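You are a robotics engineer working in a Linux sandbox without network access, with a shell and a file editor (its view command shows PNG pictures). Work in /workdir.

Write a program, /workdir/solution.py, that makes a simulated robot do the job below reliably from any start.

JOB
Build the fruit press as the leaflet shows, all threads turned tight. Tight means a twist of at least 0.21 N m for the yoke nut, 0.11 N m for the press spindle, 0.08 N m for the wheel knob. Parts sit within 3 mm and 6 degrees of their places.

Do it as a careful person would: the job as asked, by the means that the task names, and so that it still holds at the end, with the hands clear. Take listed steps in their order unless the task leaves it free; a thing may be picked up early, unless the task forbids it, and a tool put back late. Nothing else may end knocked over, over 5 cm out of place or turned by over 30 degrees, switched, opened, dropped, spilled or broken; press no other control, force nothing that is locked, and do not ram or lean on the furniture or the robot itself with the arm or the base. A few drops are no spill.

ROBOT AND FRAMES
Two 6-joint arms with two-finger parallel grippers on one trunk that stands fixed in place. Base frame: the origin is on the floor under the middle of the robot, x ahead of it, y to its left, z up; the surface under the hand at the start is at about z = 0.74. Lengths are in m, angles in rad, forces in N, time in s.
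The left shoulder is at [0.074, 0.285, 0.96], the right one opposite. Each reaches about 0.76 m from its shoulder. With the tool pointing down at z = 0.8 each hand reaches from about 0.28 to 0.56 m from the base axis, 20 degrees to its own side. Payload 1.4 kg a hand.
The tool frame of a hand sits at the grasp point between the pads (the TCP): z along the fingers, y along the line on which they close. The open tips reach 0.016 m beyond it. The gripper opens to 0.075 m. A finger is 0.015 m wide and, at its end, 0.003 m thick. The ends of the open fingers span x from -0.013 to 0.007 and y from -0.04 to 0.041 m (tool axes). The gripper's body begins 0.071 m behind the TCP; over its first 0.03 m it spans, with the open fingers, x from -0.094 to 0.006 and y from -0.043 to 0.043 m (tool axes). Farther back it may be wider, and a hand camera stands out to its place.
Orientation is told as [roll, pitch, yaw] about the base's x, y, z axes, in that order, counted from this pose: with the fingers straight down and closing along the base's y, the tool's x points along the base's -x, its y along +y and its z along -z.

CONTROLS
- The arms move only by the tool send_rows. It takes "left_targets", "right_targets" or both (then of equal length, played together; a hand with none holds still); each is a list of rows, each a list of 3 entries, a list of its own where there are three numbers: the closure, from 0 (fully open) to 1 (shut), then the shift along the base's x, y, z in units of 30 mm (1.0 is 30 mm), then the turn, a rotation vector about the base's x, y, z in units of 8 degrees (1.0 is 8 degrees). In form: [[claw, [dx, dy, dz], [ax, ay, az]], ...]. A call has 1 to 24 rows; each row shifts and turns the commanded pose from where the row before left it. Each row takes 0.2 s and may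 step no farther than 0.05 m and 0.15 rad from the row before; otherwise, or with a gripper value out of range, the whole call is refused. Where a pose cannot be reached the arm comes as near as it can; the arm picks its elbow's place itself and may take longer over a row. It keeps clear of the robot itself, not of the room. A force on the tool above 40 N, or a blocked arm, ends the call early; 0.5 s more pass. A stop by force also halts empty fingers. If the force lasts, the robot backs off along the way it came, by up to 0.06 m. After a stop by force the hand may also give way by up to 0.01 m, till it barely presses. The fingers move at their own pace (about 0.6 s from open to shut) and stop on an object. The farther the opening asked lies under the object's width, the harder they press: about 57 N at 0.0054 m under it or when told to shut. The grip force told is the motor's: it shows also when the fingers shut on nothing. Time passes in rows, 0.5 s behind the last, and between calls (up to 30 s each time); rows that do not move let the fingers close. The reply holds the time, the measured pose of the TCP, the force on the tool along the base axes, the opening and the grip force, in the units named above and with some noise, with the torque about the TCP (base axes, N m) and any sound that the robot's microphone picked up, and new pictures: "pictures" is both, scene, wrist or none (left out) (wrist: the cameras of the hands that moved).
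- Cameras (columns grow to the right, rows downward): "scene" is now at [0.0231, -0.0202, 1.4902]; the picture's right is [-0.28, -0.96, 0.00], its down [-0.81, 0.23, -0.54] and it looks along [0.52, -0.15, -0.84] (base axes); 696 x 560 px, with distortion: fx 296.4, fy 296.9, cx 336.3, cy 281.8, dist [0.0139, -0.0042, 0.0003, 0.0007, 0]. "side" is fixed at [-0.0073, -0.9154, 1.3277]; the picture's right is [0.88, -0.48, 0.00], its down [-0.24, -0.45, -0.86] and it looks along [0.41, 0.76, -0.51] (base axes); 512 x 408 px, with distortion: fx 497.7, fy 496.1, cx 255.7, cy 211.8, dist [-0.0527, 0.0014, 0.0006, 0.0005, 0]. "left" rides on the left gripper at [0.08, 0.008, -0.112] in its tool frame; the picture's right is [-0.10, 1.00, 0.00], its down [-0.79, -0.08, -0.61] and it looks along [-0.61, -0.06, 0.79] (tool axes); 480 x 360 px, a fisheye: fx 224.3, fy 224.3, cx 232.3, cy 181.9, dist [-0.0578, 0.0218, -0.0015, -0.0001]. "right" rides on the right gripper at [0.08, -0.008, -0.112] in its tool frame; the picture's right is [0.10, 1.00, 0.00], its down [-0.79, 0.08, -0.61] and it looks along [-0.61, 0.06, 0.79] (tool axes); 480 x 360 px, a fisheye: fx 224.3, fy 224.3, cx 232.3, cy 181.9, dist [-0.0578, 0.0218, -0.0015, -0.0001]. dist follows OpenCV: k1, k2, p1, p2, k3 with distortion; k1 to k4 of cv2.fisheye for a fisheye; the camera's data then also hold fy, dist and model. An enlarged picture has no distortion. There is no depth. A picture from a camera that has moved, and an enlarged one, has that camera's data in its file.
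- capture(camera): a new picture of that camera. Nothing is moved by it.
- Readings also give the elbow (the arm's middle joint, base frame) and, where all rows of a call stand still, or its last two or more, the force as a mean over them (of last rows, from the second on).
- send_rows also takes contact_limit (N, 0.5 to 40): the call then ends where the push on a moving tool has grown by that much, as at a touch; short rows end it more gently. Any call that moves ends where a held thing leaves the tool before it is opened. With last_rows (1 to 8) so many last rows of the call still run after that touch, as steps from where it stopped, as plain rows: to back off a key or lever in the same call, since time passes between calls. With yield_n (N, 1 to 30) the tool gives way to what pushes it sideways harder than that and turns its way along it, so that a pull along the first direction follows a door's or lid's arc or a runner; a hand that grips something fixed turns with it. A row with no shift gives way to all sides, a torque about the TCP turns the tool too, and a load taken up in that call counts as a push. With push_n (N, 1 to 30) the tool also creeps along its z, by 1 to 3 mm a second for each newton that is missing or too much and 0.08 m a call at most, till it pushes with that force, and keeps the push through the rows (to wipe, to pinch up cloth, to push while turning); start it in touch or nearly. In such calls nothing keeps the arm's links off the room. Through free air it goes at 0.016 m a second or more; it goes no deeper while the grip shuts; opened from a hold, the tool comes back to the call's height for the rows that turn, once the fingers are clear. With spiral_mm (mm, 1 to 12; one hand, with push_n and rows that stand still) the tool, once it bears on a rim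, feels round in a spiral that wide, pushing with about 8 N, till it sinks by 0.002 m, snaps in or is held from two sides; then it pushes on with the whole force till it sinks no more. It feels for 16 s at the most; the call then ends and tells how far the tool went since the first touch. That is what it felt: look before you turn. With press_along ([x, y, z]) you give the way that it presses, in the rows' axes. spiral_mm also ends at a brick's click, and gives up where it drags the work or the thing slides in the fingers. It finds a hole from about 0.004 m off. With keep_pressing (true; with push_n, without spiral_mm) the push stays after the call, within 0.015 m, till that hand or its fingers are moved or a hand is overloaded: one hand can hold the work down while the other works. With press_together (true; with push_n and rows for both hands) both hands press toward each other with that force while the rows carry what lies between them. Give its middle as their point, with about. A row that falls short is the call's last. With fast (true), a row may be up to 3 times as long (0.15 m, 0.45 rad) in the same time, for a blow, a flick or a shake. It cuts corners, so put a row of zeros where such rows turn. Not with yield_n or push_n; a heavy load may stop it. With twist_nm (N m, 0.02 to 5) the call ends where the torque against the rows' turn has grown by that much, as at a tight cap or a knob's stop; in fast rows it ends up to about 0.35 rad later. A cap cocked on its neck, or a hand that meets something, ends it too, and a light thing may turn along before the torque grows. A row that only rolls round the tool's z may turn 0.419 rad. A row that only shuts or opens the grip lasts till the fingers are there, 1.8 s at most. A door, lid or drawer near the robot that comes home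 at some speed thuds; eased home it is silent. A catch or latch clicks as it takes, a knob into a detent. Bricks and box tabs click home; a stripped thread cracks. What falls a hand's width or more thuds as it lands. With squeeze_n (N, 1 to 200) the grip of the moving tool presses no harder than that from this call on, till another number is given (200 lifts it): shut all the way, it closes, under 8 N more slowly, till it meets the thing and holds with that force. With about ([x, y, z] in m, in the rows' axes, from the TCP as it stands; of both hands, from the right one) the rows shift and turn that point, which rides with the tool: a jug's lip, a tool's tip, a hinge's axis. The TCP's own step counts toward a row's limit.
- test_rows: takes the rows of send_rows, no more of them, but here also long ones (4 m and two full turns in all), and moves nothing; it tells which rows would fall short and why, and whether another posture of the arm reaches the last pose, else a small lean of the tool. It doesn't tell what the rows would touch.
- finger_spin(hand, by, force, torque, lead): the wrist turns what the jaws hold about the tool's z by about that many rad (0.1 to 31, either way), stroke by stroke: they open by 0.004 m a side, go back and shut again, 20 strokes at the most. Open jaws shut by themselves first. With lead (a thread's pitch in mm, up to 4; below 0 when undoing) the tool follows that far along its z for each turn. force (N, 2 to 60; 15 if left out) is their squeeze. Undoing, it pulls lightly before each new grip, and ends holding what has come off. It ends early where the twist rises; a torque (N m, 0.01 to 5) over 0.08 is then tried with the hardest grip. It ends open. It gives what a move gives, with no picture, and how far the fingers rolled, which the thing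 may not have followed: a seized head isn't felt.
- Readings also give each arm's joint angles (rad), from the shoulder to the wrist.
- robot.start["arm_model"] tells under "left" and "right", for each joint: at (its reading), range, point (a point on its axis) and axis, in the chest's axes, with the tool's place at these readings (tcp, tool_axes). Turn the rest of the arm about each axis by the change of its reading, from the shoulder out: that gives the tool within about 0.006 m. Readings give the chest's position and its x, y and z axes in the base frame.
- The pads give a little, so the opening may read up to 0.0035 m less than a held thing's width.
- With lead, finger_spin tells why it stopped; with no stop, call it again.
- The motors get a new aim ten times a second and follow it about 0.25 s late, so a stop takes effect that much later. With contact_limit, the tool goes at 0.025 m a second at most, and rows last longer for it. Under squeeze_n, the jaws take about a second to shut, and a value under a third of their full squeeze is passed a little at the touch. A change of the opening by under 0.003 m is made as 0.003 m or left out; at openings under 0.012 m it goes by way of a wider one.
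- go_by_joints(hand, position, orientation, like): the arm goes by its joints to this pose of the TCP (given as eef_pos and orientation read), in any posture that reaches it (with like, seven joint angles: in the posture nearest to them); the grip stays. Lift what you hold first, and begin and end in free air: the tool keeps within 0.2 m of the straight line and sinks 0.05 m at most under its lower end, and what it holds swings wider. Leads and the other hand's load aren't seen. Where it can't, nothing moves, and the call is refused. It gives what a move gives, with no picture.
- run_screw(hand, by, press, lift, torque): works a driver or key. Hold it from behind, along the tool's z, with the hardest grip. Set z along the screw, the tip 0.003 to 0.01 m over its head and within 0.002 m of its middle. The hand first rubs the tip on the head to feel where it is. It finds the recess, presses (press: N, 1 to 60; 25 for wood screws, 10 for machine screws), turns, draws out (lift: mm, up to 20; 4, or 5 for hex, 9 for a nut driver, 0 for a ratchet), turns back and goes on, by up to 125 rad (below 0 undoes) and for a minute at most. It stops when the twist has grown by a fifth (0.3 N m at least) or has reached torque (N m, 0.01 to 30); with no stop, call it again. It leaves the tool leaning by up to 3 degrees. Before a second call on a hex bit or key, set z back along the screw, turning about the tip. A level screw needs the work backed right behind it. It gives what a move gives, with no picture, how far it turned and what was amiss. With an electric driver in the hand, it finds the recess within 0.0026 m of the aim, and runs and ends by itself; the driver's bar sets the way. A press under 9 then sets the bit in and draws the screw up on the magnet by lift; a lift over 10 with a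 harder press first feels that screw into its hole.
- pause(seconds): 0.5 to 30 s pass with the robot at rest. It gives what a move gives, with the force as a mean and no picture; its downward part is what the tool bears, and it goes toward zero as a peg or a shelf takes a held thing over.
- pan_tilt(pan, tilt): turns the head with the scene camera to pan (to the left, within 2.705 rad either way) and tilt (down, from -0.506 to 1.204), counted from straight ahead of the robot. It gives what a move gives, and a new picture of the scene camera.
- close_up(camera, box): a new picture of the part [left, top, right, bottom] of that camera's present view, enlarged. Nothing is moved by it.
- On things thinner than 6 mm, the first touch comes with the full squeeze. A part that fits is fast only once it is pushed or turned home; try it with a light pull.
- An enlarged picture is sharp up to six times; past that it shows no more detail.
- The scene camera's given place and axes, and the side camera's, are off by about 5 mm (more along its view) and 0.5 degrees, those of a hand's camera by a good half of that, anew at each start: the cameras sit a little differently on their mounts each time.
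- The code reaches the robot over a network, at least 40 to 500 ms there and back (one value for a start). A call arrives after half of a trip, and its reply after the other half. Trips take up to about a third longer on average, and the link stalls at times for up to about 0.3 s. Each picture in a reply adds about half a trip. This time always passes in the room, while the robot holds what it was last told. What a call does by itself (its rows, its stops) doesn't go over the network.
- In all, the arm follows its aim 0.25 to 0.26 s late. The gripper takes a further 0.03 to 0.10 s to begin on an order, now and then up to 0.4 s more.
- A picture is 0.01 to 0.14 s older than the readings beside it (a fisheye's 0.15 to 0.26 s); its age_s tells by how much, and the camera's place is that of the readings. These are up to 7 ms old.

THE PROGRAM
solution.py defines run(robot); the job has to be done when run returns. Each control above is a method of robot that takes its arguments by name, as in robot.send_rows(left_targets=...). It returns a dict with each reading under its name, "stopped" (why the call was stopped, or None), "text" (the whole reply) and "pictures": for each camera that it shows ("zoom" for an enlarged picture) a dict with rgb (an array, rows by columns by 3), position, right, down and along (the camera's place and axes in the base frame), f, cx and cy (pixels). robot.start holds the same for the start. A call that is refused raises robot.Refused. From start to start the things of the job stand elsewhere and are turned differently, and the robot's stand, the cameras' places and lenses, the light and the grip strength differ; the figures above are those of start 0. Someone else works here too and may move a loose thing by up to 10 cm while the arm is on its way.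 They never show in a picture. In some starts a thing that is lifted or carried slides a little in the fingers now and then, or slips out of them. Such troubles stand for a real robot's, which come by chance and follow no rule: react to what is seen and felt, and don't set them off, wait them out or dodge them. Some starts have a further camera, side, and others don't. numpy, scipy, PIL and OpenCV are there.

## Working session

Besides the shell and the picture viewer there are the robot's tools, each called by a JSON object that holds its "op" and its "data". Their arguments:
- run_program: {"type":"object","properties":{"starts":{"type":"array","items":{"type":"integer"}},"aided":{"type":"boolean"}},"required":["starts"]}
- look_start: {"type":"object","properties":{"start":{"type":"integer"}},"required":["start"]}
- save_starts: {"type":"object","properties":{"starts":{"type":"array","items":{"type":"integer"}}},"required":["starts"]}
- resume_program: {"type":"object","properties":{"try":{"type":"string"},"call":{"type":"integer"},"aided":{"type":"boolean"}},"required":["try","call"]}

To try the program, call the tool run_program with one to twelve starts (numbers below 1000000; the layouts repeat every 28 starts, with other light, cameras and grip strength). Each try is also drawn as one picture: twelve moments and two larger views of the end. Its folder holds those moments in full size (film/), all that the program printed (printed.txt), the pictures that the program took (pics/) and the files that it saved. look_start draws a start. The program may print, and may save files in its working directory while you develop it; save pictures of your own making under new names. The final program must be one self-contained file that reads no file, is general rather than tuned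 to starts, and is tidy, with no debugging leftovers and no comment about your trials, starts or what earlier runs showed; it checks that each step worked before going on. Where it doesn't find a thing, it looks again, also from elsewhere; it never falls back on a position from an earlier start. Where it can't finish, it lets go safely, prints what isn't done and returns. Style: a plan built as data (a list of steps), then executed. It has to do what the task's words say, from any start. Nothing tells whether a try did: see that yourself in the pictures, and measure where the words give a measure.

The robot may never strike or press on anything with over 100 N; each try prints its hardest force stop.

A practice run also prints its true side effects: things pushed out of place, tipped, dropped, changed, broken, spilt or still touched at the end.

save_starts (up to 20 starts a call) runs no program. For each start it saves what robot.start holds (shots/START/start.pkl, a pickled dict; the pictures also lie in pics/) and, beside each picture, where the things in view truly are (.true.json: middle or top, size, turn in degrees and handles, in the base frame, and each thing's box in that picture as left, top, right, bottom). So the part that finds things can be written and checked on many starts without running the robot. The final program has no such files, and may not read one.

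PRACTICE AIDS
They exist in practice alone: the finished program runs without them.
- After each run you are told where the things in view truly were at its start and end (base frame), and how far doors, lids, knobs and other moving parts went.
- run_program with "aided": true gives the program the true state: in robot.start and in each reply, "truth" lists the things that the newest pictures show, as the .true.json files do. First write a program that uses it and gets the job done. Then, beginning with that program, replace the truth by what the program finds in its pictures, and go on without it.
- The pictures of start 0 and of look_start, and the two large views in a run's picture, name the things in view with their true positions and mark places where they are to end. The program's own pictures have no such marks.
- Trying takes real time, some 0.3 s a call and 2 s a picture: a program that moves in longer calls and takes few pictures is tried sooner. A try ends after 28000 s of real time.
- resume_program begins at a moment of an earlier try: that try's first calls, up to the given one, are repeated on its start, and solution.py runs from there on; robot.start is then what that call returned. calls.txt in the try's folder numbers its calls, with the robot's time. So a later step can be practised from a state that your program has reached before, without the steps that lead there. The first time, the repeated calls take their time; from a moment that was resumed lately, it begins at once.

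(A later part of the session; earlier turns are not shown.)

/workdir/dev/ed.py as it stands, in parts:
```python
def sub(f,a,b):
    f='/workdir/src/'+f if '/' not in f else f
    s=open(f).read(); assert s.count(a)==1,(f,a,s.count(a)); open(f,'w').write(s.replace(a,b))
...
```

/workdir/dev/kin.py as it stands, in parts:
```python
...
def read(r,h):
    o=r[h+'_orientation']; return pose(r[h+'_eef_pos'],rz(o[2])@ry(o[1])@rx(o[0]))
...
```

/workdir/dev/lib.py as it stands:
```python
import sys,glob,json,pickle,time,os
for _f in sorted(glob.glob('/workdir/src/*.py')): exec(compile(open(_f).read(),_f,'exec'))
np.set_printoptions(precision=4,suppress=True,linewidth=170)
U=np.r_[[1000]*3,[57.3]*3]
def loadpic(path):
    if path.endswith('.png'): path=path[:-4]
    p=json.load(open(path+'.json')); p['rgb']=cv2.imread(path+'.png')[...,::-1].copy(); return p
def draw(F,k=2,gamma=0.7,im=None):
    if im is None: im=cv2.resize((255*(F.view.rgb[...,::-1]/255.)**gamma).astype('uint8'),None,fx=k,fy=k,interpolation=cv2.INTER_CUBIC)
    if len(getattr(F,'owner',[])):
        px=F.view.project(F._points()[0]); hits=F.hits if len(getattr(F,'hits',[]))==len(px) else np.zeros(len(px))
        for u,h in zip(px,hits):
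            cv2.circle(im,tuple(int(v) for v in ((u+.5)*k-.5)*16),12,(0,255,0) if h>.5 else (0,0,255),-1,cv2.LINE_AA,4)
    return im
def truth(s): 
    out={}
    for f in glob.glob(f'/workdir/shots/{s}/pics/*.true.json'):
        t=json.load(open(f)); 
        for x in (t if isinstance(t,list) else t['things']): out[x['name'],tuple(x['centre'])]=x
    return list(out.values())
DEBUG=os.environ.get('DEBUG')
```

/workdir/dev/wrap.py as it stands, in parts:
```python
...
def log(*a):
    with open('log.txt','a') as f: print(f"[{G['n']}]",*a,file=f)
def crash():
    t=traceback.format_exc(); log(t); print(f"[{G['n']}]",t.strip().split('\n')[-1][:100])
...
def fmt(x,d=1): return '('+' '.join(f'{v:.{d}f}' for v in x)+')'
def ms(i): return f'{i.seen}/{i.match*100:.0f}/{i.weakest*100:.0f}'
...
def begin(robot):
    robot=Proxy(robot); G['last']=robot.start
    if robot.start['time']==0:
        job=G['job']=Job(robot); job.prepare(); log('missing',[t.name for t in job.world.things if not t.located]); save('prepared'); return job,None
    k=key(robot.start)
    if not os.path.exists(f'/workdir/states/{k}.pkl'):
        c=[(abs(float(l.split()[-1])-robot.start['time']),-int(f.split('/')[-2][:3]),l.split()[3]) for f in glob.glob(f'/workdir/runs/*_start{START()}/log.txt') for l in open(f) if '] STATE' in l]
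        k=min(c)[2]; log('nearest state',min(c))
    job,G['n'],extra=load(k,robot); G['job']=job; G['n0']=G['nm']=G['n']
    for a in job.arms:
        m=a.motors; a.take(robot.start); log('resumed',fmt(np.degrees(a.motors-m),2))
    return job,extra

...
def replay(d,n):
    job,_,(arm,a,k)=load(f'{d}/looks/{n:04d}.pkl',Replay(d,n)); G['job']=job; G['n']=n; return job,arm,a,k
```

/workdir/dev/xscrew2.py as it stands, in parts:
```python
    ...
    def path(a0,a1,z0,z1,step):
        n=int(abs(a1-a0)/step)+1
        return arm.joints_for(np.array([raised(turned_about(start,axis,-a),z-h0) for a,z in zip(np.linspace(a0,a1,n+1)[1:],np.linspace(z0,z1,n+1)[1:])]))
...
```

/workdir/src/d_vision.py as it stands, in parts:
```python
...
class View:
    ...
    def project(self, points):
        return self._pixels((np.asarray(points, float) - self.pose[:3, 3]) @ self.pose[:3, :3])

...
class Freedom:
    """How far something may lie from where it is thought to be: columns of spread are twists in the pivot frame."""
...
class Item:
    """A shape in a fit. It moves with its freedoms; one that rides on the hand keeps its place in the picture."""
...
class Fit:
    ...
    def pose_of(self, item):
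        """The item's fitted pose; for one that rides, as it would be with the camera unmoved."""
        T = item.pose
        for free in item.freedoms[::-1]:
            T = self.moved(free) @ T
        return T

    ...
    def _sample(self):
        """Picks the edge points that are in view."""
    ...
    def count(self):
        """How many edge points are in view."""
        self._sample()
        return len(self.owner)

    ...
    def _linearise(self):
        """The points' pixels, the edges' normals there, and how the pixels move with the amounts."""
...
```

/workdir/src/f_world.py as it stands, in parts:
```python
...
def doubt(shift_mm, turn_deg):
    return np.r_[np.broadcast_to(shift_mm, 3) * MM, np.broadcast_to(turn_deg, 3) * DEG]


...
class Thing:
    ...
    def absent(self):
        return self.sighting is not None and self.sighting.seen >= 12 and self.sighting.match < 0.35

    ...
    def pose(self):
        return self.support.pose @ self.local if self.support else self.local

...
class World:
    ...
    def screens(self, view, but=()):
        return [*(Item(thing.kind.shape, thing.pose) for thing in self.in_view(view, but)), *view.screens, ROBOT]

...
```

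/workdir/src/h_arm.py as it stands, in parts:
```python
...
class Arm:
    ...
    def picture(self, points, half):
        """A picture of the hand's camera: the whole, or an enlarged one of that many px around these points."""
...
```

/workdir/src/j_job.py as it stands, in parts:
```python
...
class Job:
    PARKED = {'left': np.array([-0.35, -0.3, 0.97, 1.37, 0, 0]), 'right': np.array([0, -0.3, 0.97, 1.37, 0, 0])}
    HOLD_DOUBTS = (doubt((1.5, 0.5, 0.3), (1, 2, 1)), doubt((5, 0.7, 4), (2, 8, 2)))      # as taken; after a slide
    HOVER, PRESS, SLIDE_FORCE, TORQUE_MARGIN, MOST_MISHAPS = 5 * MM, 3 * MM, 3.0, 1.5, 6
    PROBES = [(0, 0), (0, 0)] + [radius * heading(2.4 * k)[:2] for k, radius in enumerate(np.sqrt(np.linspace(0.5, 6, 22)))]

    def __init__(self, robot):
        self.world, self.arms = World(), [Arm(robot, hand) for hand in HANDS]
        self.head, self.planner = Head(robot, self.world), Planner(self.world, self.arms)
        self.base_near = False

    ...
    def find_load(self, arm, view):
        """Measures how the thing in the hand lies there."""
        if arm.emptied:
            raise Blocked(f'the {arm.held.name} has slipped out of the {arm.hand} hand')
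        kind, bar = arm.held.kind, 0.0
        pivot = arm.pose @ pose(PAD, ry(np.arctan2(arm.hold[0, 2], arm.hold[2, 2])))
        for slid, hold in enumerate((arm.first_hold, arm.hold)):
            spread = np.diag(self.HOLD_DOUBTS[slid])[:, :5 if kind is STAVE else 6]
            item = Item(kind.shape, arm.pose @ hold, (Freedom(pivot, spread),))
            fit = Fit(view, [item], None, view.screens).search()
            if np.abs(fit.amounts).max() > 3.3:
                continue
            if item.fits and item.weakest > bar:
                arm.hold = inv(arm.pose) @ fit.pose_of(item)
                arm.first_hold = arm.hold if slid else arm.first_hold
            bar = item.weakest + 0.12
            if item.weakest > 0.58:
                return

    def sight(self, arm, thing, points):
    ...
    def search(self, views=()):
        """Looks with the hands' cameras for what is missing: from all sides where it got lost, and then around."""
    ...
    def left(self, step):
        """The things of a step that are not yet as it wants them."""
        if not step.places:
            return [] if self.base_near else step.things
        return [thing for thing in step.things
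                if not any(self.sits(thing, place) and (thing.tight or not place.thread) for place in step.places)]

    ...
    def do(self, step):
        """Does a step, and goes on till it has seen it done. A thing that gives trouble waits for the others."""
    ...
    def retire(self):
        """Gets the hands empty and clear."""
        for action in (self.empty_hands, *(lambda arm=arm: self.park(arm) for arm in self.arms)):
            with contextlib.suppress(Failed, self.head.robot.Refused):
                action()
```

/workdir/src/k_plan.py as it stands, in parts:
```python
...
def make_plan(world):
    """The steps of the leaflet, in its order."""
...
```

```bash
cd /workdir/dev; export OMP_NUM_THREADS=1 OPENBLAS_NUM_THREADS=1; cat > tmpq.py <<'E'
from wrap import *
import re
W=sys.modules['wrap']; W.log=lambda *a:None
out=[]
for d in sys.argv[1:]:
    d='/workdir/runs/'+d; L=open(d+'/log.txt').read()
    ns=[int(m[1]) for m in re.finditer(r'\[(\d+)\]  LOOK.* held ',L)]
    for n in ns:
        job,arm,a,k=replay(d,n); pts=a[1] if len(a)>1 else k.get('points')
        v=arm.picture(pts,100); v.screens=arm.screens()
        kind=arm.held.kind; hold=arm.first_hold; s=f'{d[-7:]} {n} {arm.held.name[-7:]:8}'
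        pivot = arm.pose @ pose(PAD, ry(np.arctan2(arm.hold[0, 2], arm.hold[2, 2])))
        w=None
        for dd in (doubt((1.5, 0.5, 0.3), (1, 2, 1)), doubt((6, 0.7, 4), (2, 6, 2))):
            spread = np.diag(dd)[:, :5 if kind is STAVE else 6]
            item = Item(kind.shape, arm.pose @ hold, (Freedom(pivot, spread),))
            fit = Fit(v, [item], None, v.screens).search(8)
            w=item.weakest if w is None else w
            s+=f' | {ms(item):10} sc{fit.score:4.0f} '+fmt(spread@fit.amounts*U)
        if w<0.58: print(s)
E
python3 tmpq.py 030_start5 030_start13 030_start12 030_start7
```

```text
_start5 67 stave 6  | 183/80/43  sc  95 (2.1 0.3 -0.1 0.9 -5.1 0.0) | 176/85/66  sc 104 (5.1 0.7 -5.5 0.8 -4.3 0.0)
_start5 123 stave 3  | 198/53/49  sc  54 (1.3 0.0 0.2 0.3 -0.2 0.0) | 198/51/48  sc  51 (1.7 0.1 0.8 0.1 1.7 0.0)
_start5 315 tave 10  | 203/47/45  sc  44 (0.7 -0.1 0.1 -0.3 1.6 0.0) | 218/53/40  sc  58 (-4.1 -0.6 6.0 0.8 -7.0 0.0)
_start5 330 stave 8  | 197/69/38  sc  82 (1.5 0.0 0.2 0.6 -5.4 0.0) | 220/71/41  sc 101 (-2.9 -0.3 2.7 0.7 -7.9 0.0)
_start5 334 stave 8  | 214/44/24  sc  38 (1.9 -0.2 0.3 1.4 1.3 0.0) | 200/64/42  sc  76 (-1.5 -0.2 1.0 0.5 -12.2 0.0)
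_start5 370 s block  | 479/53/47  sc 132 (-0.3 0.0 0.1 -0.3 -0.5 0.0) | 479/53/47  sc 132 (-0.4 0.0 0.1 -0.3 -0.5 0.0)
start13 28 ust cap  | 153/77/55  sc  80 (0.0 0.0 -0.3 -0.2 0.5 0.0) | 155/77/54  sc  81 (0.3 0.0 -0.7 -0.3 0.4 0.0)
start13 66 knob     | 148/54/50  sc  42 (0.7 0.2 0.1 0.0 0.2 0.0) | 149/54/49  sc  43 (0.5 0.2 0.5 -0.0 0.3 0.0)
start13 170 tave 10  | 192/71/47  sc  88 (0.7 -0.1 0.1 -0.3 0.0 0.0) | 193/71/52  sc  89 (-0.5 -0.2 2.5 -0.2 -0.4 0.0)
start13 173 tave 10  | 195/43/40  sc  36 (0.3 -0.1 0.1 -0.2 1.6 0.0) | 97/42/38   sc  14 (1.9 0.1 1.7 1.7 -10.1 0.0)
start13 208 stave 9  | 202/48/45  sc  45 (0.4 -0.1 0.0 -0.1 -0.4 0.0) | 202/48/45  sc  45 (-0.1 -0.2 0.5 -0.1 -0.5 0.0)
start13 223 stave 3  | 221/71/58  sc 100 (0.9 -0.3 0.2 0.8 -0.9 0.0) | 221/75/41  sc 109 (-2.9 -0.6 3.5 1.2 -5.9 0.0)
start13 226 stave 3  | 200/59/56  sc  67 (1.8 0.1 0.0 0.8 0.0 0.0) | 204/58/55  sc  67 (-0.3 -0.1 1.6 0.9 -1.4 0.0)
start13 264 stave 2  | 202/63/58  sc  77 (0.5 0.1 0.1 -0.2 -0.5 0.0) | 199/64/60  sc  77 (2.8 0.3 -1.5 -0.3 1.5 0.0)
start13 281 stave 7  | 201/66/52  sc  81 (-0.6 -0.0 0.1 0.7 -2.5 0.0) | 207/58/57  sc  68 (-3.2 -0.2 3.2 -0.4 2.6 0.0)
start13 300 stave 1  | 204/42/40  sc  35 (0.2 0.1 0.1 -0.4 1.0 0.0) | 205/42/39  sc  34 (-0.9 0.1 0.9 -0.5 1.4 0.0)
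start13 317 stave 6  | 204/41/39  sc  32 (1.5 -0.1 -0.0 0.6 0.2 0.0) | 213/38/21  sc  25 (-2.1 -0.5 8.8 0.5 2.2 0.0)
start13 322 stave 6  | 202/43/41  sc  36 (1.4 0.1 -0.0 -0.4 0.2 0.0) | 209/52/40  sc  55 (1.6 -0.1 3.0 1.3 -12.0 0.0)
start13 374 s block  | 481/24/20  sc -14 (5.1 0.1 0.4 -0.6 3.1 0.1) | 481/24/20  sc  -7 (5.3 0.2 0.3 -0.7 3.4 0.2)
start13 389 ust cap  | 154/63/50  sc  58 (0.4 -0.0 -0.1 -0.5 0.6 0.0) | 155/63/50  sc  59 (0.4 -0.0 -0.1 -0.5 0.7 0.0)
start12 192 tave 10  | 198/64/57  sc  76 (-1.1 -0.1 0.0 0.0 -0.9 0.0) | 218/62/52  sc  80 (-3.2 -0.4 1.7 0.2 -2.1 0.0)
start12 212 stave 5  | 218/52/50  sc  59 (0.1 -0.2 -0.1 1.1 -0.9 0.0) | 194/63/36  sc  71 (0.6 0.1 -1.2 1.3 -11.4 0.0)
start12 218 stave 5  | 200/57/56  sc  63 (0.2 -0.1 -0.1 0.2 -1.2 0.0) | 205/59/38  sc  69 (0.4 -0.1 2.8 0.8 -5.3 0.0)
start12 237 stave 9  | 219/63/56  sc  82 (0.0 -0.2 -0.0 0.9 -1.0 0.0) | 216/67/36  sc  89 (-0.8 -0.2 -0.2 1.1 -9.0 0.0)
start12 256 stave 4  | 206/58/57  sc  63 (1.2 -1.4 0.1 0.6 -0.4 0.0) | 199/66/52  sc  74 (-8.4 -1.6 10.2 0.5 -5.2 0.0)
start12 280 stave 8  | 206/40/38  sc  30 (1.7 0.1 0.2 -0.7 1.9 0.0) | 225/43/41  sc  32 (-10.6 -1.4 12.2 1.2 -6.8 0.0)
start12 295 stave 3  | 215/62/51  sc  80 (0.7 -0.4 0.0 0.1 -0.1 0.0) | 222/66/33  sc  89 (-5.0 -0.8 1.8 0.5 -7.5 0.0)
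start12 298 stave 3  | 217/50/48  sc  53 (0.1 -0.3 0.1 0.8 1.9 0.0) | 217/51/44  sc  54 (-5.8 -0.7 6.3 1.1 -6.2 0.0)
start12 303 stave 3  | 217/55/53  sc  63 (0.1 -0.3 0.1 0.9 1.7 0.0) | 217/57/45  sc  67 (-4.1 -0.6 4.9 1.2 -5.5 0.0)
start12 309 stave 3  | 218/55/53  sc  63 (0.3 -0.3 0.1 0.8 1.9 0.0) | 216/56/44  sc  66 (-4.3 -0.6 5.5 1.2 -6.6 0.0)
start12 328 stave 7  | 207/64/57  sc  80 (-0.8 -0.1 -0.2 0.6 -0.3 0.0) | 221/69/33  sc  95 (-3.8 -0.4 3.3 1.2 -8.2 0.0)
start12 354 stave 2  | 199/52/50  sc  52 (1.1 0.1 0.1 -0.4 2.0 0.0) | 218/56/42  sc  67 (-0.4 -0.3 2.9 1.2 -4.9 0.0)
start12 371 stave 6  | 183/63/49  sc  64 (-0.5 -0.4 -0.1 -0.1 6.7 0.0) | 181/60/58  sc  63 (-0.5 -0.3 2.8 -0.2 2.4 0.0)
start12 373 stave 6  | 232/57/47  sc  72 (1.0 0.1 -0.3 0.3 -1.6 0.0) | 219/60/57  sc  77 (1.0 0.1 -0.2 0.4 -6.1 0.0)
start12 388 stave 6  | 221/69/37  sc  96 (0.5 -0.5 0.1 0.0 -2.9 0.0) | 223/70/37  sc 100 (-1.6 -0.7 1.3 0.2 -4.0 0.0)
start12 392 stave 6  | 193/32/29  sc  10 (4.0 -0.3 0.2 0.2 0.4 0.0) | 214/45/29  sc  38 (1.1 -0.4 -0.3 1.4 -15.6 0.0)
start12 406 stave 1  | 201/70/38  sc  90 (-0.5 -0.1 0.1 -0.4 -2.5 0.0) | 188/73/62  sc  89 (1.7 0.1 1.3 -0.6 0.4 0.0)
start12 432 stave 1  | 200/78/57  sc 103 (2.8 -0.2 0.4 -0.2 0.9 0.0) | 204/78/60  sc 108 (0.5 -0.0 1.6 -0.2 1.4 0.0)
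start12 466 s block  | 481/62/52  sc 172 (-0.9 -0.0 1.1 -0.2 -1.2 -0.0) | 478/62/52  sc 178 (2.8 -0.2 1.5 -0.2 0.8 -0.1)
start12 470 s block  | 482/18/13  sc -46 (2.2 0.2 1.3 -1.5 3.0 0.1) | 489/19/14  sc -31 (0.5 0.3 1.4 -1.9 3.1 0.1)
_start7 28 rst nut  | 150/65/55  sc  59 (0.7 0.2 -0.2 0.9 2.3 -0.0) | 150/69/60  sc  66 (1.8 -0.1 -1.9 -0.9 1.4 -0.0)
_start7 58 knob     | 126/60/50  sc  41 (3.3 0.2 0.2 -0.1 0.0 0.1) | 125/60/51  sc  44 (2.8 0.2 1.0 -0.1 0.5 0.1)
_start7 187 stave 9  | 203/47/46  sc  45 (0.3 -0.1 0.1 0.3 -0.8 0.0) | 178/47/44  sc  37 (-2.7 -0.4 3.1 1.6 2.0 0.0)
_start7 247 stave 8  | 211/54/50  sc  59 (0.3 -0.3 0.2 -0.3 2.0 0.0) | 61/57/39   sc  18 (2.8 0.2 0.5 1.1 -11.3 0.0)
_start7 253 stave 8  | 191/55/53  sc  58 (0.7 -0.2 0.0 -0.2 -0.6 0.0) | 98/65/42   sc  37 (1.3 -0.4 2.5 0.9 -10.6 0.0)
_start7 271 stave 8  | 192/52/49  sc  52 (0.3 -0.2 0.0 -0.5 0.1 0.0) | 211/55/53  sc  63 (-0.2 -0.4 0.8 -0.4 -0.0 0.0)
_start7 311 stave 7  | 145/53/48  sc  38 (0.3 -0.4 0.1 -1.3 3.2 0.0) | 42/70/48   sc  14 (10.7 0.6 2.3 0.6 -13.1 0.0)
_start7 316 stave 7  | 137/53/47  sc  34 (-0.1 -0.3 0.0 -2.0 4.7 0.0) | 36/69/55   sc  11 (8.7 0.5 1.8 0.6 -14.9 0.0)
_start7 339 stave 1  | 205/75/42  sc 101 (-1.8 -0.2 0.1 0.1 -1.1 0.0) | 220/81/80  sc 121 (-3.0 -0.4 4.5 0.2 -0.4 0.0)
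_start7 359 stave 6  | 224/40/39  sc  33 (-0.1 -0.2 0.2 0.5 -0.8 0.0) | 226/43/41  sc  39 (-3.6 -0.5 3.2 0.7 3.7 0.0)
```

```bash
cd /workdir; python3 - <<'E'
import re,glob,collections
rows=[]
for f in sorted(glob.glob('runs/0[23]*/log.txt')):
    if int(f[5:8])<26: continue
    st=None
    for l in open(f):
        m=re.search(r'CARRY stave (\d+)',l)
        if m: st=m[1]
        if 'STATE put' in l: st=None
        if st and 'LOOK' in l:
            m=re.search(r' '+st+r':(\d+)/(\d+)/(\d+)\(',l)
            if m: rows.append((int(m[3]),int(m[2]),int(m[1]),f[5:16],l[:6]))
rows.sort()
print(len(rows)); 
for r in rows[:25]: print(r)
E
```

```text
48
(18, 74, 248, '030_start5/', '[325] ')
(31, 59, 267, '030_start12', '[318] ')
(40, 64, 266, '030_start13', '[309] ')
(40, 67, 266, '030_start13', '[273] ')
(42, 66, 268, '030_start12', '[270] ')
(44, 74, 268, '030_start12', '[382] ')
(46, 73, 267, '030_start12', '[227] ')
(48, 71, 267, '030_start13', '[254] ')
(48, 78, 267, '030_start7/', '[280] ')
(51, 74, 267, '030_start13', '[290] ')
(53, 77, 266, '030_start5/', '[40]  ')
(53, 82, 267, '030_start7/', '[330] ')
(56, 78, 267, '030_start12', '[343] ')
(57, 66, 255, '030_start13', '[198] ')
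(57, 76, 261, '030_start5/', '[284] ')
(58, 60, 266, '030_start12', '[289] ')
(58, 68, 255, '030_start13', '[216] ')
(59, 77, 266, '030_start5/', '[303] ')
(59, 86, 268, '030_start7/', '[348] ')
(61, 65, 179, '030_start7/', '[237] ')
(61, 77, 266, '030_start5/', '[248] ')
(62, 70, 266, '030_start12', '[185] ')
(64, 65, 185, '030_start7/', '[262] ')
(64, 83, 267, '030_start5/', '[112] ')
(66, 70, 266, '030_start12', '[425] ')
```

```bash
cd /workdir/dev; export OMP_NUM_THREADS=1 OPENBLAS_NUM_THREADS=1; cat > tmpq.py <<'E'
from wrap import *
import re
W=sys.modules['wrap']; W.log=lambda *a:None
out=[]
for d,n in [(5,330),(5,334),(7,339),(12,406),(5,67),(12,256)]:
    d='/workdir/runs/030_start%d'%d
    job,arm,a,k=replay(d,n); pts=a[1] if len(a)>1 else k.get('points')
    v=arm.picture(pts,100); v.screens=arm.screens()
    kind=arm.held.kind; hold=arm.first_hold
    item = Item(kind.shape, arm.pose @ hold)
    c=v.project(item.pose[:3,3]+item.pose[:3,2]*.04).astype(int)
    F=Fit(v,[item],None,v.screens); F._sample(); px,_,_=F._linearise()
    im=cv2.resize(v.rgb[...,::-1],None,fx=2.5,fy=2.5,interpolation=cv2.INTER_CUBIC)
    for p in px[::3]: cv2.circle(im,tuple(((p+.5)*2.5-.5).round().astype(int)),1,(0,255,0),-1)
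    x,y=(c*2.5).astype(int); im=np.pad(im,((300,300),(300,300),(0,0)))[y+300-230:y+300+230,x+300-200:x+300+200]
    out.append(im); print(v.size)
cv2.imwrite('/workdir/v/a.png',np.vstack([np.hstack(out[:3]),np.hstack(out[3:])]))
E
python3 tmpq.py
```

```text
[480 480]
[480 480]
[480 480]
[480 480]
[480 480]
[480 480]
```

View /workdir/v/a.png

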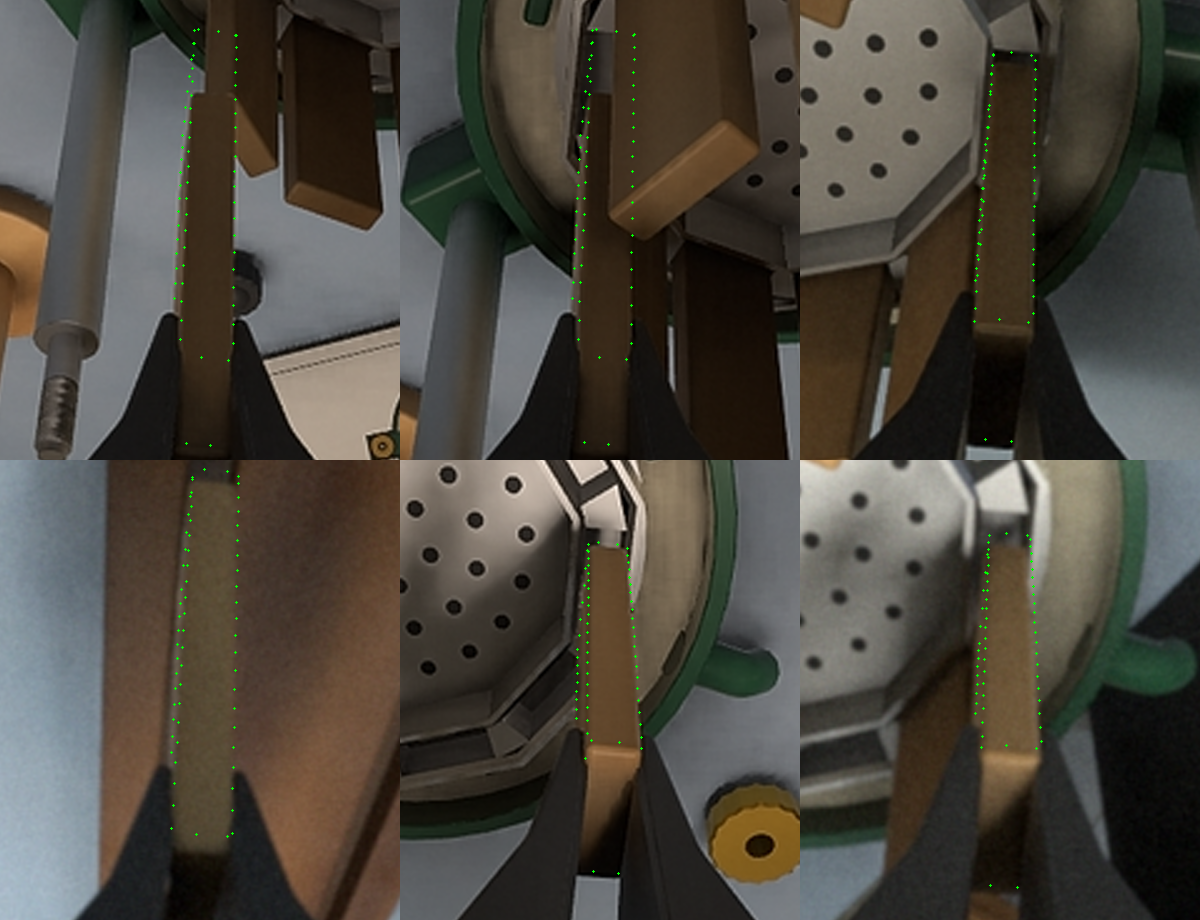

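```bash
cd /workdir/dev; export OMP_NUM_THREADS=1 OPENBLAS_NUM_THREADS=1; cat ed.py; cat > e_.py <<'E'
from ed import *
sub('j_job','''            fit = Fit(view, [item], None, view.screens).search()
            if np.abs(fit.amounts).max() > 3.3:
                continue
            if item.fits and item.weakest > bar:
                arm.hold = inv(arm.pose) @ fit.pose_of(item)
                arm.first_hold = arm.hold if slid else arm.first_hold
            bar = item.weakest + 0.12
            if item.weakest > 0.58:
                return
''','''            fit = Fit(view, [item], None, view.screens)
            in_view = fit.count()
            fit.search()
            if item.fits and item.weakest > bar and item.seen > 0.75 * in_view and np.abs(fit.amounts).max() < 3.3:
                arm.hold = inv(arm.pose) @ fit.pose_of(item)
                arm.first_hold = arm.hold if slid else arm.first_hold
                if item.weakest > 0.58:
                    return
            bar = min(item.weakest, 0.5) + 0.12
''')
sub('j_job','doubt((5, 0.7, 4), (2, 8, 2))','doubt((3.5, 0.7, 3), (2, 6, 2))')
sub('f_world','''        return self.sighting is not None and self.sighting.seen >= 12 and self.sighting.match < 0.35''',
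'''        item = self.sighting
        return item is not None and item.seen >= 12 and (item.match < 0.35 or item.weakest < 0.22)''')
E
python3 e_.py; cat allplan.sh; cat p2.py; time sh allplan.sh 2>&1 | tail -30
```

```text
def sub(f,a,b):
    f='/workdir/src/'+f if '/' not in f else f
    s=open(f).read(); assert s.count(a)==1,(f,a,s.count(a)); open(f,'w').write(s.replace(a,b))
def between(f,a,b,new):
    f='/workdir/src/'+f if '/' not in f else f
    s=open(f).read(); assert s.count(a)==1,(f,a,s.count(a)); i=s.index(a); j=s.index(b,i+1) if b else len(s); open(f,'w').write(s[:i]+new+s[j:])
export OMP_NUM_THREADS=1 OPENBLAS_NUM_THREADS=1; cd /workdir/dev
python3 p2.py {0..9} > /tmp/pa.txt 2>&1 & python3 p2.py {10..19} > /tmp/pb.txt 2>&1; wait; cat /tmp/pa.txt /tmp/pb.txt
# the whole job on a perfect kinematic robot, without pictures

from wrap import *
W=sys.modules["wrap"]; W.log=lambda *a:None; W.save=lambda *a,**k:None
OUT=[]; S=dict(width=None,rows=0,turn=0)
class R0:
    def __init__(s,n): s.start=pickle.load(open(f'/workdir/shots/{n}/start.pkl','rb'))
def send(a,rows,**k):
    S['rows']+=len(rows)+5; a.motors=a.target-a.play*a.sides
    a.opening=max((1-a.closure)*WIDEST,S['width'] if a.closure==1 else 0)
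    if 'twist_nm' in k:
        th,pl=S['screw']; S['turn']+=th.pose[2,3]-pl.pose[2,3]<.0004
        if S['turn']>0:
            if S['turn']>1: a.target=S['t']; a.motors=a.target-a.play*a.sides
            else: a.target=(S['t']+a.target)/2; a.motors=a.target-a.play*a.sides
            S['t']=a.target; raise Blocked('twist')
    S['t']=a.target
Arm._send=send
class Seen: fits=True
def look(j,arm,wanted=(),points=None,half=0):
    arm.calibration.looks+=1
    for t in j.world.things: t.sighting=Seen; t.doubt=np.minimum(t.doubt,.01) if t.doubt is not None else None
Job.look=look
def rf(j,t,g): S['width']=g.width; S['turn']=0
hook(Job,'reach_for',rf); hook(Job,'screw',lambda j,t,p,*a:S.update(screw=(t,p)))
def bc(j,th,mv):
    a=mv.take.arm; OUT.append((th.name.split()[-1][:5]+':' if th.kind is not STAVE else '')+f'{a.hand[0]}{np.degrees(tilt_of(mv.take.pose)):.0f}'+('' if mv.take.firm else 'm')+('' if mv.take.gap>.009 else f'g{mv.take.gap*1e3:.0f}')+('' if mv.give.gap>.009 else f'G{mv.give.gap*1e3:.0f}')+(f's{j.planner.sweep(a,mv.give.pose,mv.place.pose[:3,3],-1):.1f}' if mv.place.thread else '')+('>' if mv.place.support in (None,j.world.rack,j.world.holder) else ''))
hook(Job,'carry',bc)
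hook(Job,'pull',lambda j,g,s:OUT.append(f'pull{norm(s)*1e3:.0f}{g.arm.hand[0]}'))
hook(Job,'slide',lambda j,t,g,s:OUT.append(f'SLIDE {t.name} {g.arm.hand[0]}{np.degrees(tilt_of(g.pose)):.0f} {fmt(s*1e3,0)}'))
def rec(j,m): raise KeyError(m)
Job.recover=rec
def make(n):
    w=load(f'/workdir/worlds/{n}.pkl'); job=G['job']=Job(R0(n)); job.world=job.planner.world=job.head.world=w
    for t,xy in {7:{w.cap:(0.385,0.098),w.nuts[1]:(0.363,0.033),w.knob:(0.352,-0.03)},1:{w.cap:(0.21,-0.287)},12:{w.wheel:(0.2,0.55)}}.get(n,{}).items():
        if not t.located: t.put(flat(*xy),None,ON_TABLE)
    for a in job.arms: a.target=a.farthest=job.PARKED[a.hand].copy(); a.motors=a.target.copy(); a.parked=True; a.aim=forward(a.hand,a.motors); a.opening=.07; a.mount_known=True
    return job
def whole(job):
    for st in make_plan(job.world): job.do(st)
if __name__=='__main__':
  for n in map(int,sys.argv[1:]):
    t0=time.time(); OUT.clear(); S['rows']=0; job=make(n)
    try: whole(job)
    except KeyError as e: e=e.args[0]; OUT.append('FAILED '+str(e)+' @'+'<'.join(f.name for f in traceback.extract_tb(e.__traceback__)[::-1] if f.name!='g')[:40])
    print(n,' '.join(OUT),f"[{S['rows']*.2:.0f}s {time.time()-t0:.0f}cpu]",flush=True)
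0 cap:r0> knob:r10> pull120r sieve:r10 r0 r0 r0 r10 r10 r10 r0 r10 r10G6 r20 hoop:l50 block:r10 cap:r0 yoke:r0 nut:r0s3.2 nut:l30s1.5 spind:r20s2.3 wheel:l40 knob:r10g6s2.7 [1325s 25cpu]
1 pull20r sieve:r0 r0 r10 r0 r10 r10 r10 r10 r10G6 r20 r20 hoop:l50 block:r10 cap:r10g6 yoke:r0 nut:r0s3.2 nut:r0s3.2 spind:r10s2.7 wheel:l10> wheel:r10 knob:r10s2.8 [1207s 21cpu]
2 pull30r sieve:r0 r0 r0 r0 r20 r10 r0m> r10 r10 r10G6 r20 r40 hoop:l30 block:r10 cap:r0 yoke:r0 nut:r0s3.2 nut:r30s3.0 spind:r10s2.7 wheel:l10> wheel:r10 knob:r10s2.9 [1219s 24cpu]
3 cap:r0> nut:r0> nut:r20> pull160r sieve:l10 r20 r0 r0 r10 r0 r10 r10 r10 r10G6 r20 SLIDE hoop l45 (-100 -10 0) hoop:l30 block:r20 cap:r0 yoke:r20m> yoke:r10 nut:r0s3.2 nut:r20s2.4 spind:r10s2.1 wheel:l30 knob:r10s2.7 [1328s 28cpu]
4 nut:r0> nut:r0> knob:r0> pull170r sieve:l0 r20 r20 r0 r10 r0 r10 r10 r0 r10 r10G6 hoop:l40 block:r20 cap:r20 yoke:r10 nut:r0s3.2 nut:r10s2.8 spind:r20s2.3 wheel:l20 knob:r10s2.4 [1287s 26cpu]
5 sieve:r0 r0 r0 r0 r10 r10 r10 r0 r10G6 r20 r10 hoop:r0 block:r10 cap:r0 yoke:r0 nut:r0s3.2 nut:r10s3.1 spind:r10s2.5 wheel:l20> wheel:r10 knob:r10s2.9 [1170s 22cpu]
6 knob:r0> pull70r sieve:r0 r0 r0 r0 r10 r10 r10 r10G6 r0 r20 r20 hoop:l40 block:r10 cap:r20 yoke:r0m> yoke:r0 nut:r0s3.2 nut:l30s1.4 spind:r10s2.6 wheel:l0> wheel:r10 knob:r10s2.9 [1329s 25cpu]
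7 knob:r0> pull110r sieve:l0 r10 r0 r10 r10 r0 r0 r10G6 r10 r20 r20 hoop:l50 block:r20 cap:r10 yoke:r10 nut:r10s3.1 nut:l20s2.1 spind:r20s2.0 wheel:l40 knob:r20s2.1 [1219s 23cpu]
8 sieve:r0 r0 r0 r0 r10 r10 r10 r0 r10 r10G6 r20 hoop:l40 block:r10 cap:r0 yoke:r0g6 nut:r0s3.2 nut:l0> nut:r10s2.8 spind:r10s2.4 wheel:l20> wheel:r10 knob:r10s2.5 [1242s 21cpu]
9 sieve:r0 r0 r0 r0 r10 r10 r10g6 r10 r10 r10G6 r20 hoop:r30 block:r10 cap:r0 yoke:r0 nut:r0s3.2 nut:r30s2.6 spind:r10s2.4 wheel:l0> wheel:r10 knob:r10s2.9 [1162s 21cpu]
10 knob:r0> pull90r sieve:l10 r10 r0 r0 r10 r0 r10 r10 r10 r10G6 r10> r20 hoop:l30 block:r10 cap:r0 yoke:r0 nut:r0s3.2 nut:r10s2.5 spind:r10s2.2 wheel:l30 knob:r10s2.9 [1245s 25cpu]
11 cap:r0> nut:l20> knob:r0G6> pull210r sieve:l30 r0 r0 r0 r10 r10 r10 r10G6 r0 r20 r20 hoop:l50 block:r40 cap:r10 yoke:r0 nut:r20s3.1 nut:r0s3.2 spind:r20s2.6 wheel:l40 knob:r40s2.4 [1292s 22cpu]
12 cap:l0> nut:l0> pull170l sieve:l0 r10 r0 r10 r10G6 r20 r20 r20 r20 r40 r20> l30 hoop:l0 block:l50 cap:l0 SLIDE yoke r20 (-4 30 0) yoke:r10 nut:l0s3.2 nut:l20s2.2 spind:r60s2.2 wheel:l20 knob:l10g6s2.8 [1339s 31cpu]
13 cap:r0> nut:l10> knob:r0> pull170r sieve:l20 r0 r0 r10 r10 r0 r0 r10 r10 r10G6 r20 hoop:l50 block:r30 cap:r0 yoke:r10 nut:r10s3.2 SLIDE second nut l60 (-100 0 0) nut:l40s2.2 spind:r20s2.0 wheel:l40 knob:r20s2.4 [1323s 27cpu]
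14 pull50r sieve:r0 r0 r0 r0 r10 r10 r10 r0 r0 r10G6 r20 hoop:r30 block:r10 cap:r0 yoke:r0m> yoke:r0 nut:r0s3.2 nut:r10s2.8 spind:r10s2.4 wheel:l0> wheel:r10 knob:r10s2.9 [1242s 22cpu]
15 cap:r0> nut:r0> pull90r sieve:r10 r10 r0 r0 r10 r0 r10 r10 r10 r10G6 r20 hoop:l20 block:r10 cap:r0 yoke:r0g6 nut:r0s3.2 nut:l20s1.9 spind:r10s2.2 wheel:l30 knob:r10s2.9 [1294s 26cpu]
16 cap:r0> nut:r10> pull180r sieve:l20 r0 r0 r0 r10 r10 r0 r10 r10 r10G6 r20 SLIDE hoop l45 (-99 12 0) hoop:l30 block:r30 cap:r0 yoke:r0 nut:r0s3.2 nut:r10s3.0 spind:r20s2.2 wheel:l40 knob:r20s2.7 [1269s 26cpu]
17 knob:r0> pull80r sieve:l0 r0 r0 r0 r10 r10 r0 r10 r0 r10G6 r20 hoop:l30 block:r20 cap:r0 yoke:r0 nut:r0s3.2 nut:r10s2.7 spind:r10s2.3 wheel:l0> wheel:r10 knob:r10s2.9 [1255s 24cpu]
18 nut:r0> pull70r sieve:r10 r0 r0 r0 r10 r10 r10 r0 r0 r10G6 r20 hoop:l30 block:r20 cap:r0 yoke:r0 nut:r0s3.2 nut:r10s2.8 spind:r10s2.4 wheel:l0> wheel:r10 knob:r10s2.7 [1247s 23cpu]
19 pull70r sieve:r0 r0 r0 r0 r10 r10 r10 r0 r10G6 r10 r20 hoop:l40 block:r10 cap:r0 yoke:r0 nut:r0s3.2 nut:r0s3.2 spind:r20s2.4 wheel:l0> wheel:r10 knob:r10s3.0 [1194s 23cpu]Traceback (most recent call last):
  File "/workdir/dev/e_.py", line 2, in <module>
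    sub('j_job','''            fit = Fit(view, [item], None, view.screens).search()
    ~~~^^^^^^^^^^^^^^^^^^^^^^^^^^^^^^^^^^^^^^^^^^^^^^^^^^^^^^^^^^^^^^^^^^^^^^^^^^^^
                if np.abs(fit.amounts).max() > 3.3:
                ^^^^^^^^^^^^^^^^^^^^^^^^^^^^^^^^^^^
    ...<15 lines>...
                bar = min(item.weakest, 0.5) + 0.12
                ^^^^^^^^^^^^^^^^^^^^^^^^^^^^^^^^^^^
    ''')
    ^^^^
  File "/workdir/dev/ed.py", line 3, in sub
    s=open(f).read(); assert s.count(a)==1,(f,a,s.count(a)); open(f,'w').write(s.replace(a,b))
      ~~~~^^^
FileNotFoundError: [Errno 2] No such file or directory: '/workdir/src/j_job'

real	4m8.332s
user	7m40.309s
sys	0m20.634s
```

```bash
cd /workdir/dev; sed -i "s#f='/workdir/src/'+f if '/' not in f else f#f='/workdir/src/'+f.replace('.py','')+'.py' if '/' not in f else f#" ed.py; python3 e_.py; grep -n "in_view = fit" ../src/j_job.py; cat > ../solution.py <<'E'
import sys
sys.path.insert(0,'/workdir/dev')
from xscrew2 import *
def run(robot):
    try:
        job,_=begin(robot); plan=make_plan(job.world); del plan[2:4]
        try:
            for step in plan: job.do(step)
        except Exception: crash()
        job.retire(); print([s.text for s in plan if job.left(s)])
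    except Exception: crash()
E
```

```text
77:            in_view = fit.count()
```

{"op": "run_program", "data": {"starts": [13,12,7,0]}}

```text
start 13: the program ran to its end; ended at 974 s after 571 calls; force stops 0; side effects: none; picture: runs/031_start13/film.png
truly, at the start (base frame, m): press base middle [0.57, -0.081, 0.826], turned -109.0 degrees; sieve base middle [0.518, 0.142, 0.749], turned 167.0 degrees; beech stave middle [0.362, -0.262, 0.786], turned -19.0 degrees; beech stave middle [0.344, -0.314, 0.786], turned -19.0 degrees; beech stave middle [0.327, -0.367, 0.786], turned -19.0 degrees; beech stave middle [0.309, -0.419, 0.786], turned -19.0 degrees; beech stave middle [0.292, -0.471, 0.786], turned -19.0 degrees; beech stave middle [0.415, -0.28, 0.786], turned -19.0 degrees; beech stave middle [0.397, -0.332, 0.786], turned -19.0 degrees; beech stave middle [0.38, -0.384, 0.786], turned -19.0 degrees; beech stave middle [0.362, -0.437, 0.786], turned -19.0 degrees; beech stave middle [0.345, -0.489, 0.786], turned -19.0 degrees; top hoop middle [0.721, 0.105, 0.747], turned -112.0 degrees; press block middle [0.658, -0.298, 0.782], turned 24.0 degrees; thrust cap middle [0.405, -0.169, 0.748], turned -102.0 degrees; press yoke middle [0.479, -0.345, 0.752], turned -99.0 degrees
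truly, at the end (base frame, m): press base middle [0.404, -0.101, 0.826], turned -112.0 degrees; sieve base middle [0.415, -0.105, 0.771], turned 105.0 degrees; beech stave middle [0.362, -0.262, 0.786], turned -19.0 degrees; beech stave middle [0.344, -0.314, 0.786], turned -19.0 degrees; beech stave middle [0.327, -0.367, 0.786], turned -19.0 degrees; beech stave middle [0.309, -0.419, 0.786], turned -19.0 degrees; beech stave middle [0.292, -0.471, 0.786], turned -19.0 degrees; beech stave middle [0.415, -0.28, 0.786], turned -19.0 degrees; beech stave middle [0.397, -0.332, 0.786], turned -19.0 degrees; beech stave middle [0.38, -0.384, 0.786], turned -19.0 degrees; beech stave middle [0.362, -0.437, 0.786], turned -19.0 degrees; beech stave middle [0.345, -0.489, 0.786], turned -19.0 degrees; top hoop middle [0.721, 0.105, 0.747], turned -112.0 degrees; press block middle [0.416, -0.104, 0.807], turned 61.0 degrees; thrust cap middle [0.416, -0.104, 0.844], turned -80.0 degrees; press yoke middle [0.416, -0.106, 0.894], turned -112.0 degrees
[570] lib.Missing: the second nut is not where it was
['screw the two nuts tight', 'screw the spindle down tight', 'set the wheel on the spindle', 'screw the knob tight']

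start 12: the program ran to its end; ended at 743 s after 505 calls; force stops 0; side effects: none; picture: runs/031_start12/film.png
truly, at the start (base frame, m): press base middle [0.466, 0.152, 0.826], turned -51.0 degrees; sieve base middle [0.261, 0.312, 0.749], turned -73.0 degrees; beech stave middle [0.446, -0.133, 0.786], turned 36.0 degrees; beech stave middle [0.478, -0.178, 0.786], turned 36.0 degrees; beech stave middle [0.51, -0.223, 0.786], turned 36.0 degrees; beech stave middle [0.542, -0.267, 0.786], turned 36.0 degrees; beech stave middle [0.574, -0.312, 0.786], turned 36.0 degrees; beech stave middle [0.492, -0.101, 0.786], turned 36.0 degrees; beech stave middle [0.524, -0.145, 0.786], turned 36.0 degrees; beech stave middle [0.556, -0.19, 0.786], turned 36.0 degrees; beech stave middle [0.588, -0.235, 0.786], turned 36.0 degrees; beech stave middle [0.62, -0.28, 0.786], turned 36.0 degrees; top hoop middle [0.417, 0.341, 0.747], turned -64.0 degrees; press block middle [0.658, 0.036, 0.782], turned -59.0 degrees; thrust cap middle [0.4, -0.025, 0.748], turned -52.0 degrees; press yoke middle [0.576, -0.141, 0.752], turned -53.0 degrees
truly, at the end (base frame, m): press base middle [0.35, 0.068, 0.826], turned -49.0 degrees; sieve base middle [0.359, 0.076, 0.771], turned -49.0 degrees; beech stave middle [0.446, -0.133, 0.786], turned 36.0 degrees; beech stave middle [0.478, -0.178, 0.786], turned 36.0 degrees; beech stave middle [0.51, -0.223, 0.786], turned 36.0 degrees; beech stave middle [0.542, -0.267, 0.786], turned 36.0 degrees; beech stave middle [0.574, -0.312, 0.786], turned 36.0 degrees; beech stave middle [0.492, -0.101, 0.786], turned 36.0 degrees; beech stave middle [0.524, -0.145, 0.786], turned 35.0 degrees; beech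 stave middle [0.556, -0.19, 0.786], turned 36.0 degrees; beech stave middle [0.588, -0.235, 0.786], turned 36.0 degrees; beech stave middle [0.62, -0.28, 0.786], turned 36.0 degrees; top hoop middle [0.417, 0.341, 0.747], turned -64.0 degrees; press block middle [0.358, 0.074, 0.807], turned -52.0 degrees; thrust cap middle [0.357, 0.074, 0.844], turned 62.0 degrees; press yoke middle [0.577, -0.141, 0.752], turned -53.0 degrees
[503] lib.Missing: the yoke is not where it was
['lay the yoke on the posts', 'screw the two nuts tight', 'screw the spindle down tight', 'set the wheel on the spindle', 'screw the knob tight']

start 7: the program ran to its end; ended at 802 s after 413 calls; force stops 0; side effects: none; picture: runs/031_start7/film.png
truly, at the start (base frame, m): press base middle [0.524, -0.081, 0.826], turned -98.0 degrees; sieve base middle [0.509, 0.2, 0.749], turned -124.0 degrees; beech stave middle [0.331, -0.247, 0.786], turned -19.0 degrees; beech stave middle [0.313, -0.299, 0.786], turned -19.0 degrees; beech stave middle [0.295, -0.351, 0.786], turned -19.0 degrees; beech stave middle [0.277, -0.403, 0.786], turned -19.0 degrees; beech stave middle [0.258, -0.454, 0.786], turned -19.0 degrees; beech stave middle [0.384, -0.265, 0.786], turned -19.0 degrees; beech stave middle [0.366, -0.317, 0.786], turned -19.0 degrees; beech stave middle [0.348, -0.369, 0.786], turned -19.0 degrees; beech stave middle [0.329, -0.421, 0.786], turned -19.0 degrees; beech stave middle [0.311, -0.473, 0.786], turned -19.0 degrees; top hoop middle [0.715, 0.176, 0.747], turned -75.0 degrees; press block middle [0.595, -0.315, 0.782], turned -37.0 degrees; thrust cap middle [0.385, 0.098, 0.748], turned -94.0 degrees; press yoke middle [0.423, -0.322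, 0.752], turned -109.0 degrees
truly, at the end (base frame, m): press base middle [0.37, -0.083, 0.826], turned -99.0 degrees; sieve base middle [0.381, -0.084, 0.771], turned 153.0 degrees; beech stave middle [0.331, -0.247, 0.786], turned -19.0 degrees; beech stave middle [0.313, -0.299, 0.786], turned -19.0 degrees; beech stave middle [0.295, -0.351, 0.786], turned -19.0 degrees; beech stave middle [0.277, -0.403, 0.786], turned -19.0 degrees; beech stave middle [0.258, -0.454, 0.786], turned -19.0 degrees; beech stave middle [0.384, -0.265, 0.786], turned -19.0 degrees; beech stave middle [0.366, -0.317, 0.786], turned -19.0 degrees; beech stave middle [0.348, -0.369, 0.786], turned -19.0 degrees; beech stave middle [0.329, -0.421, 0.786], turned -19.0 degrees; beech stave middle [0.311, -0.473, 0.786], turned -19.0 degrees; top hoop middle [0.715, 0.176, 0.747], turned -75.0 degrees; press block middle [0.382, -0.084, 0.807], turned 5.0 degrees; thrust cap middle [0.381, -0.084, 0.844], turned -172.0 degrees; press yoke middle [0.382, -0.084, 0.894], turned 81.0 degrees
[412] lib.Failed: the first nut does not get tight
['screw the two nuts tight', 'screw the spindle down tight', 'set the wheel on the spindle', 'screw the knob tight']

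start 0: the program ran to its end; ended at 1334 s after 592 calls; force stops 0; side effects: none; picture: runs/031_start0/film.png
truly, at the start (base frame, m): press base middle [0.521, -0.126, 0.826], turned -106.0 degrees; sieve base middle [0.468, 0.095, 0.749], turned 91.0 degrees; beech stave middle [0.324, -0.293, 0.786], turned -19.0 degrees; beech stave middle [0.306, -0.345, 0.786], turned -19.0 degrees; beech stave middle [0.289, -0.397, 0.786], turned -19.0 degrees; beech stave middle [0.271, -0.449, 0.786], turned -19.0 degrees; beech stave middle [0.254, -0.501, 0.786], turned -19.0 degrees; beech stave middle [0.377, -0.311, 0.786], turned -19.0 degrees; beech stave middle [0.359, -0.363, 0.786], turned -19.0 degrees; beech stave middle [0.342, -0.415, 0.786], turned -19.0 degrees; beech stave middle [0.324, -0.467, 0.786], turned -19.0 degrees; beech stave middle [0.307, -0.519, 0.786], turned -19.0 degrees; top hoop middle [0.692, 0.064, 0.747], turned -122.0 degrees; press block middle [0.55, -0.335, 0.782], turned -47.0 degrees; thrust cap middle [0.349, -0.192, 0.748], turned -121.0 degrees; press yoke middle [0.438, -0.398, 0.752], turned -99.0 degrees
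truly, at the end (base frame, m): press base middle [0.406, -0.147, 0.826], turned -109.0 degrees; sieve base middle [0.417, -0.151, 0.771], turned -109.0 degrees; beech stave middle [0.324, -0.293, 0.786], turned -19.0 degrees; beech stave middle [0.306, -0.345, 0.786], turned -19.0 degrees; beech stave middle [0.289, -0.397, 0.786], turned -19.0 degrees; beech stave middle [0.271, -0.449, 0.786], turned -19.0 degrees; beech stave middle [0.254, -0.501, 0.786], turned -19.0 degrees; beech stave middle [0.377, -0.311, 0.786], turned -19.0 degrees; beech stave middle [0.359, -0.363, 0.786], turned -19.0 degrees; beech stave middle [0.342, -0.415, 0.786], turned -19.0 degrees; beech stave middle [0.324, -0.467, 0.786], turned -19.0 degrees; beech stave middle [0.307, -0.519, 0.786], turned -19.0 degrees; top hoop middle [0.692, 0.064, 0.747], turned -122.0 degrees; press block middle [0.417, -0.15, 0.807], turned 88.0 degrees; thrust cap middle [0.417, -0.151, 0.844], turned -106.0 degrees; press yoke middle [0.418, -0.151, 0.894], turned 71.0 degrees
[591] lib.Failed: no hand gets at the knob
['screw the spindle down tight', 'screw the knob tight']
```

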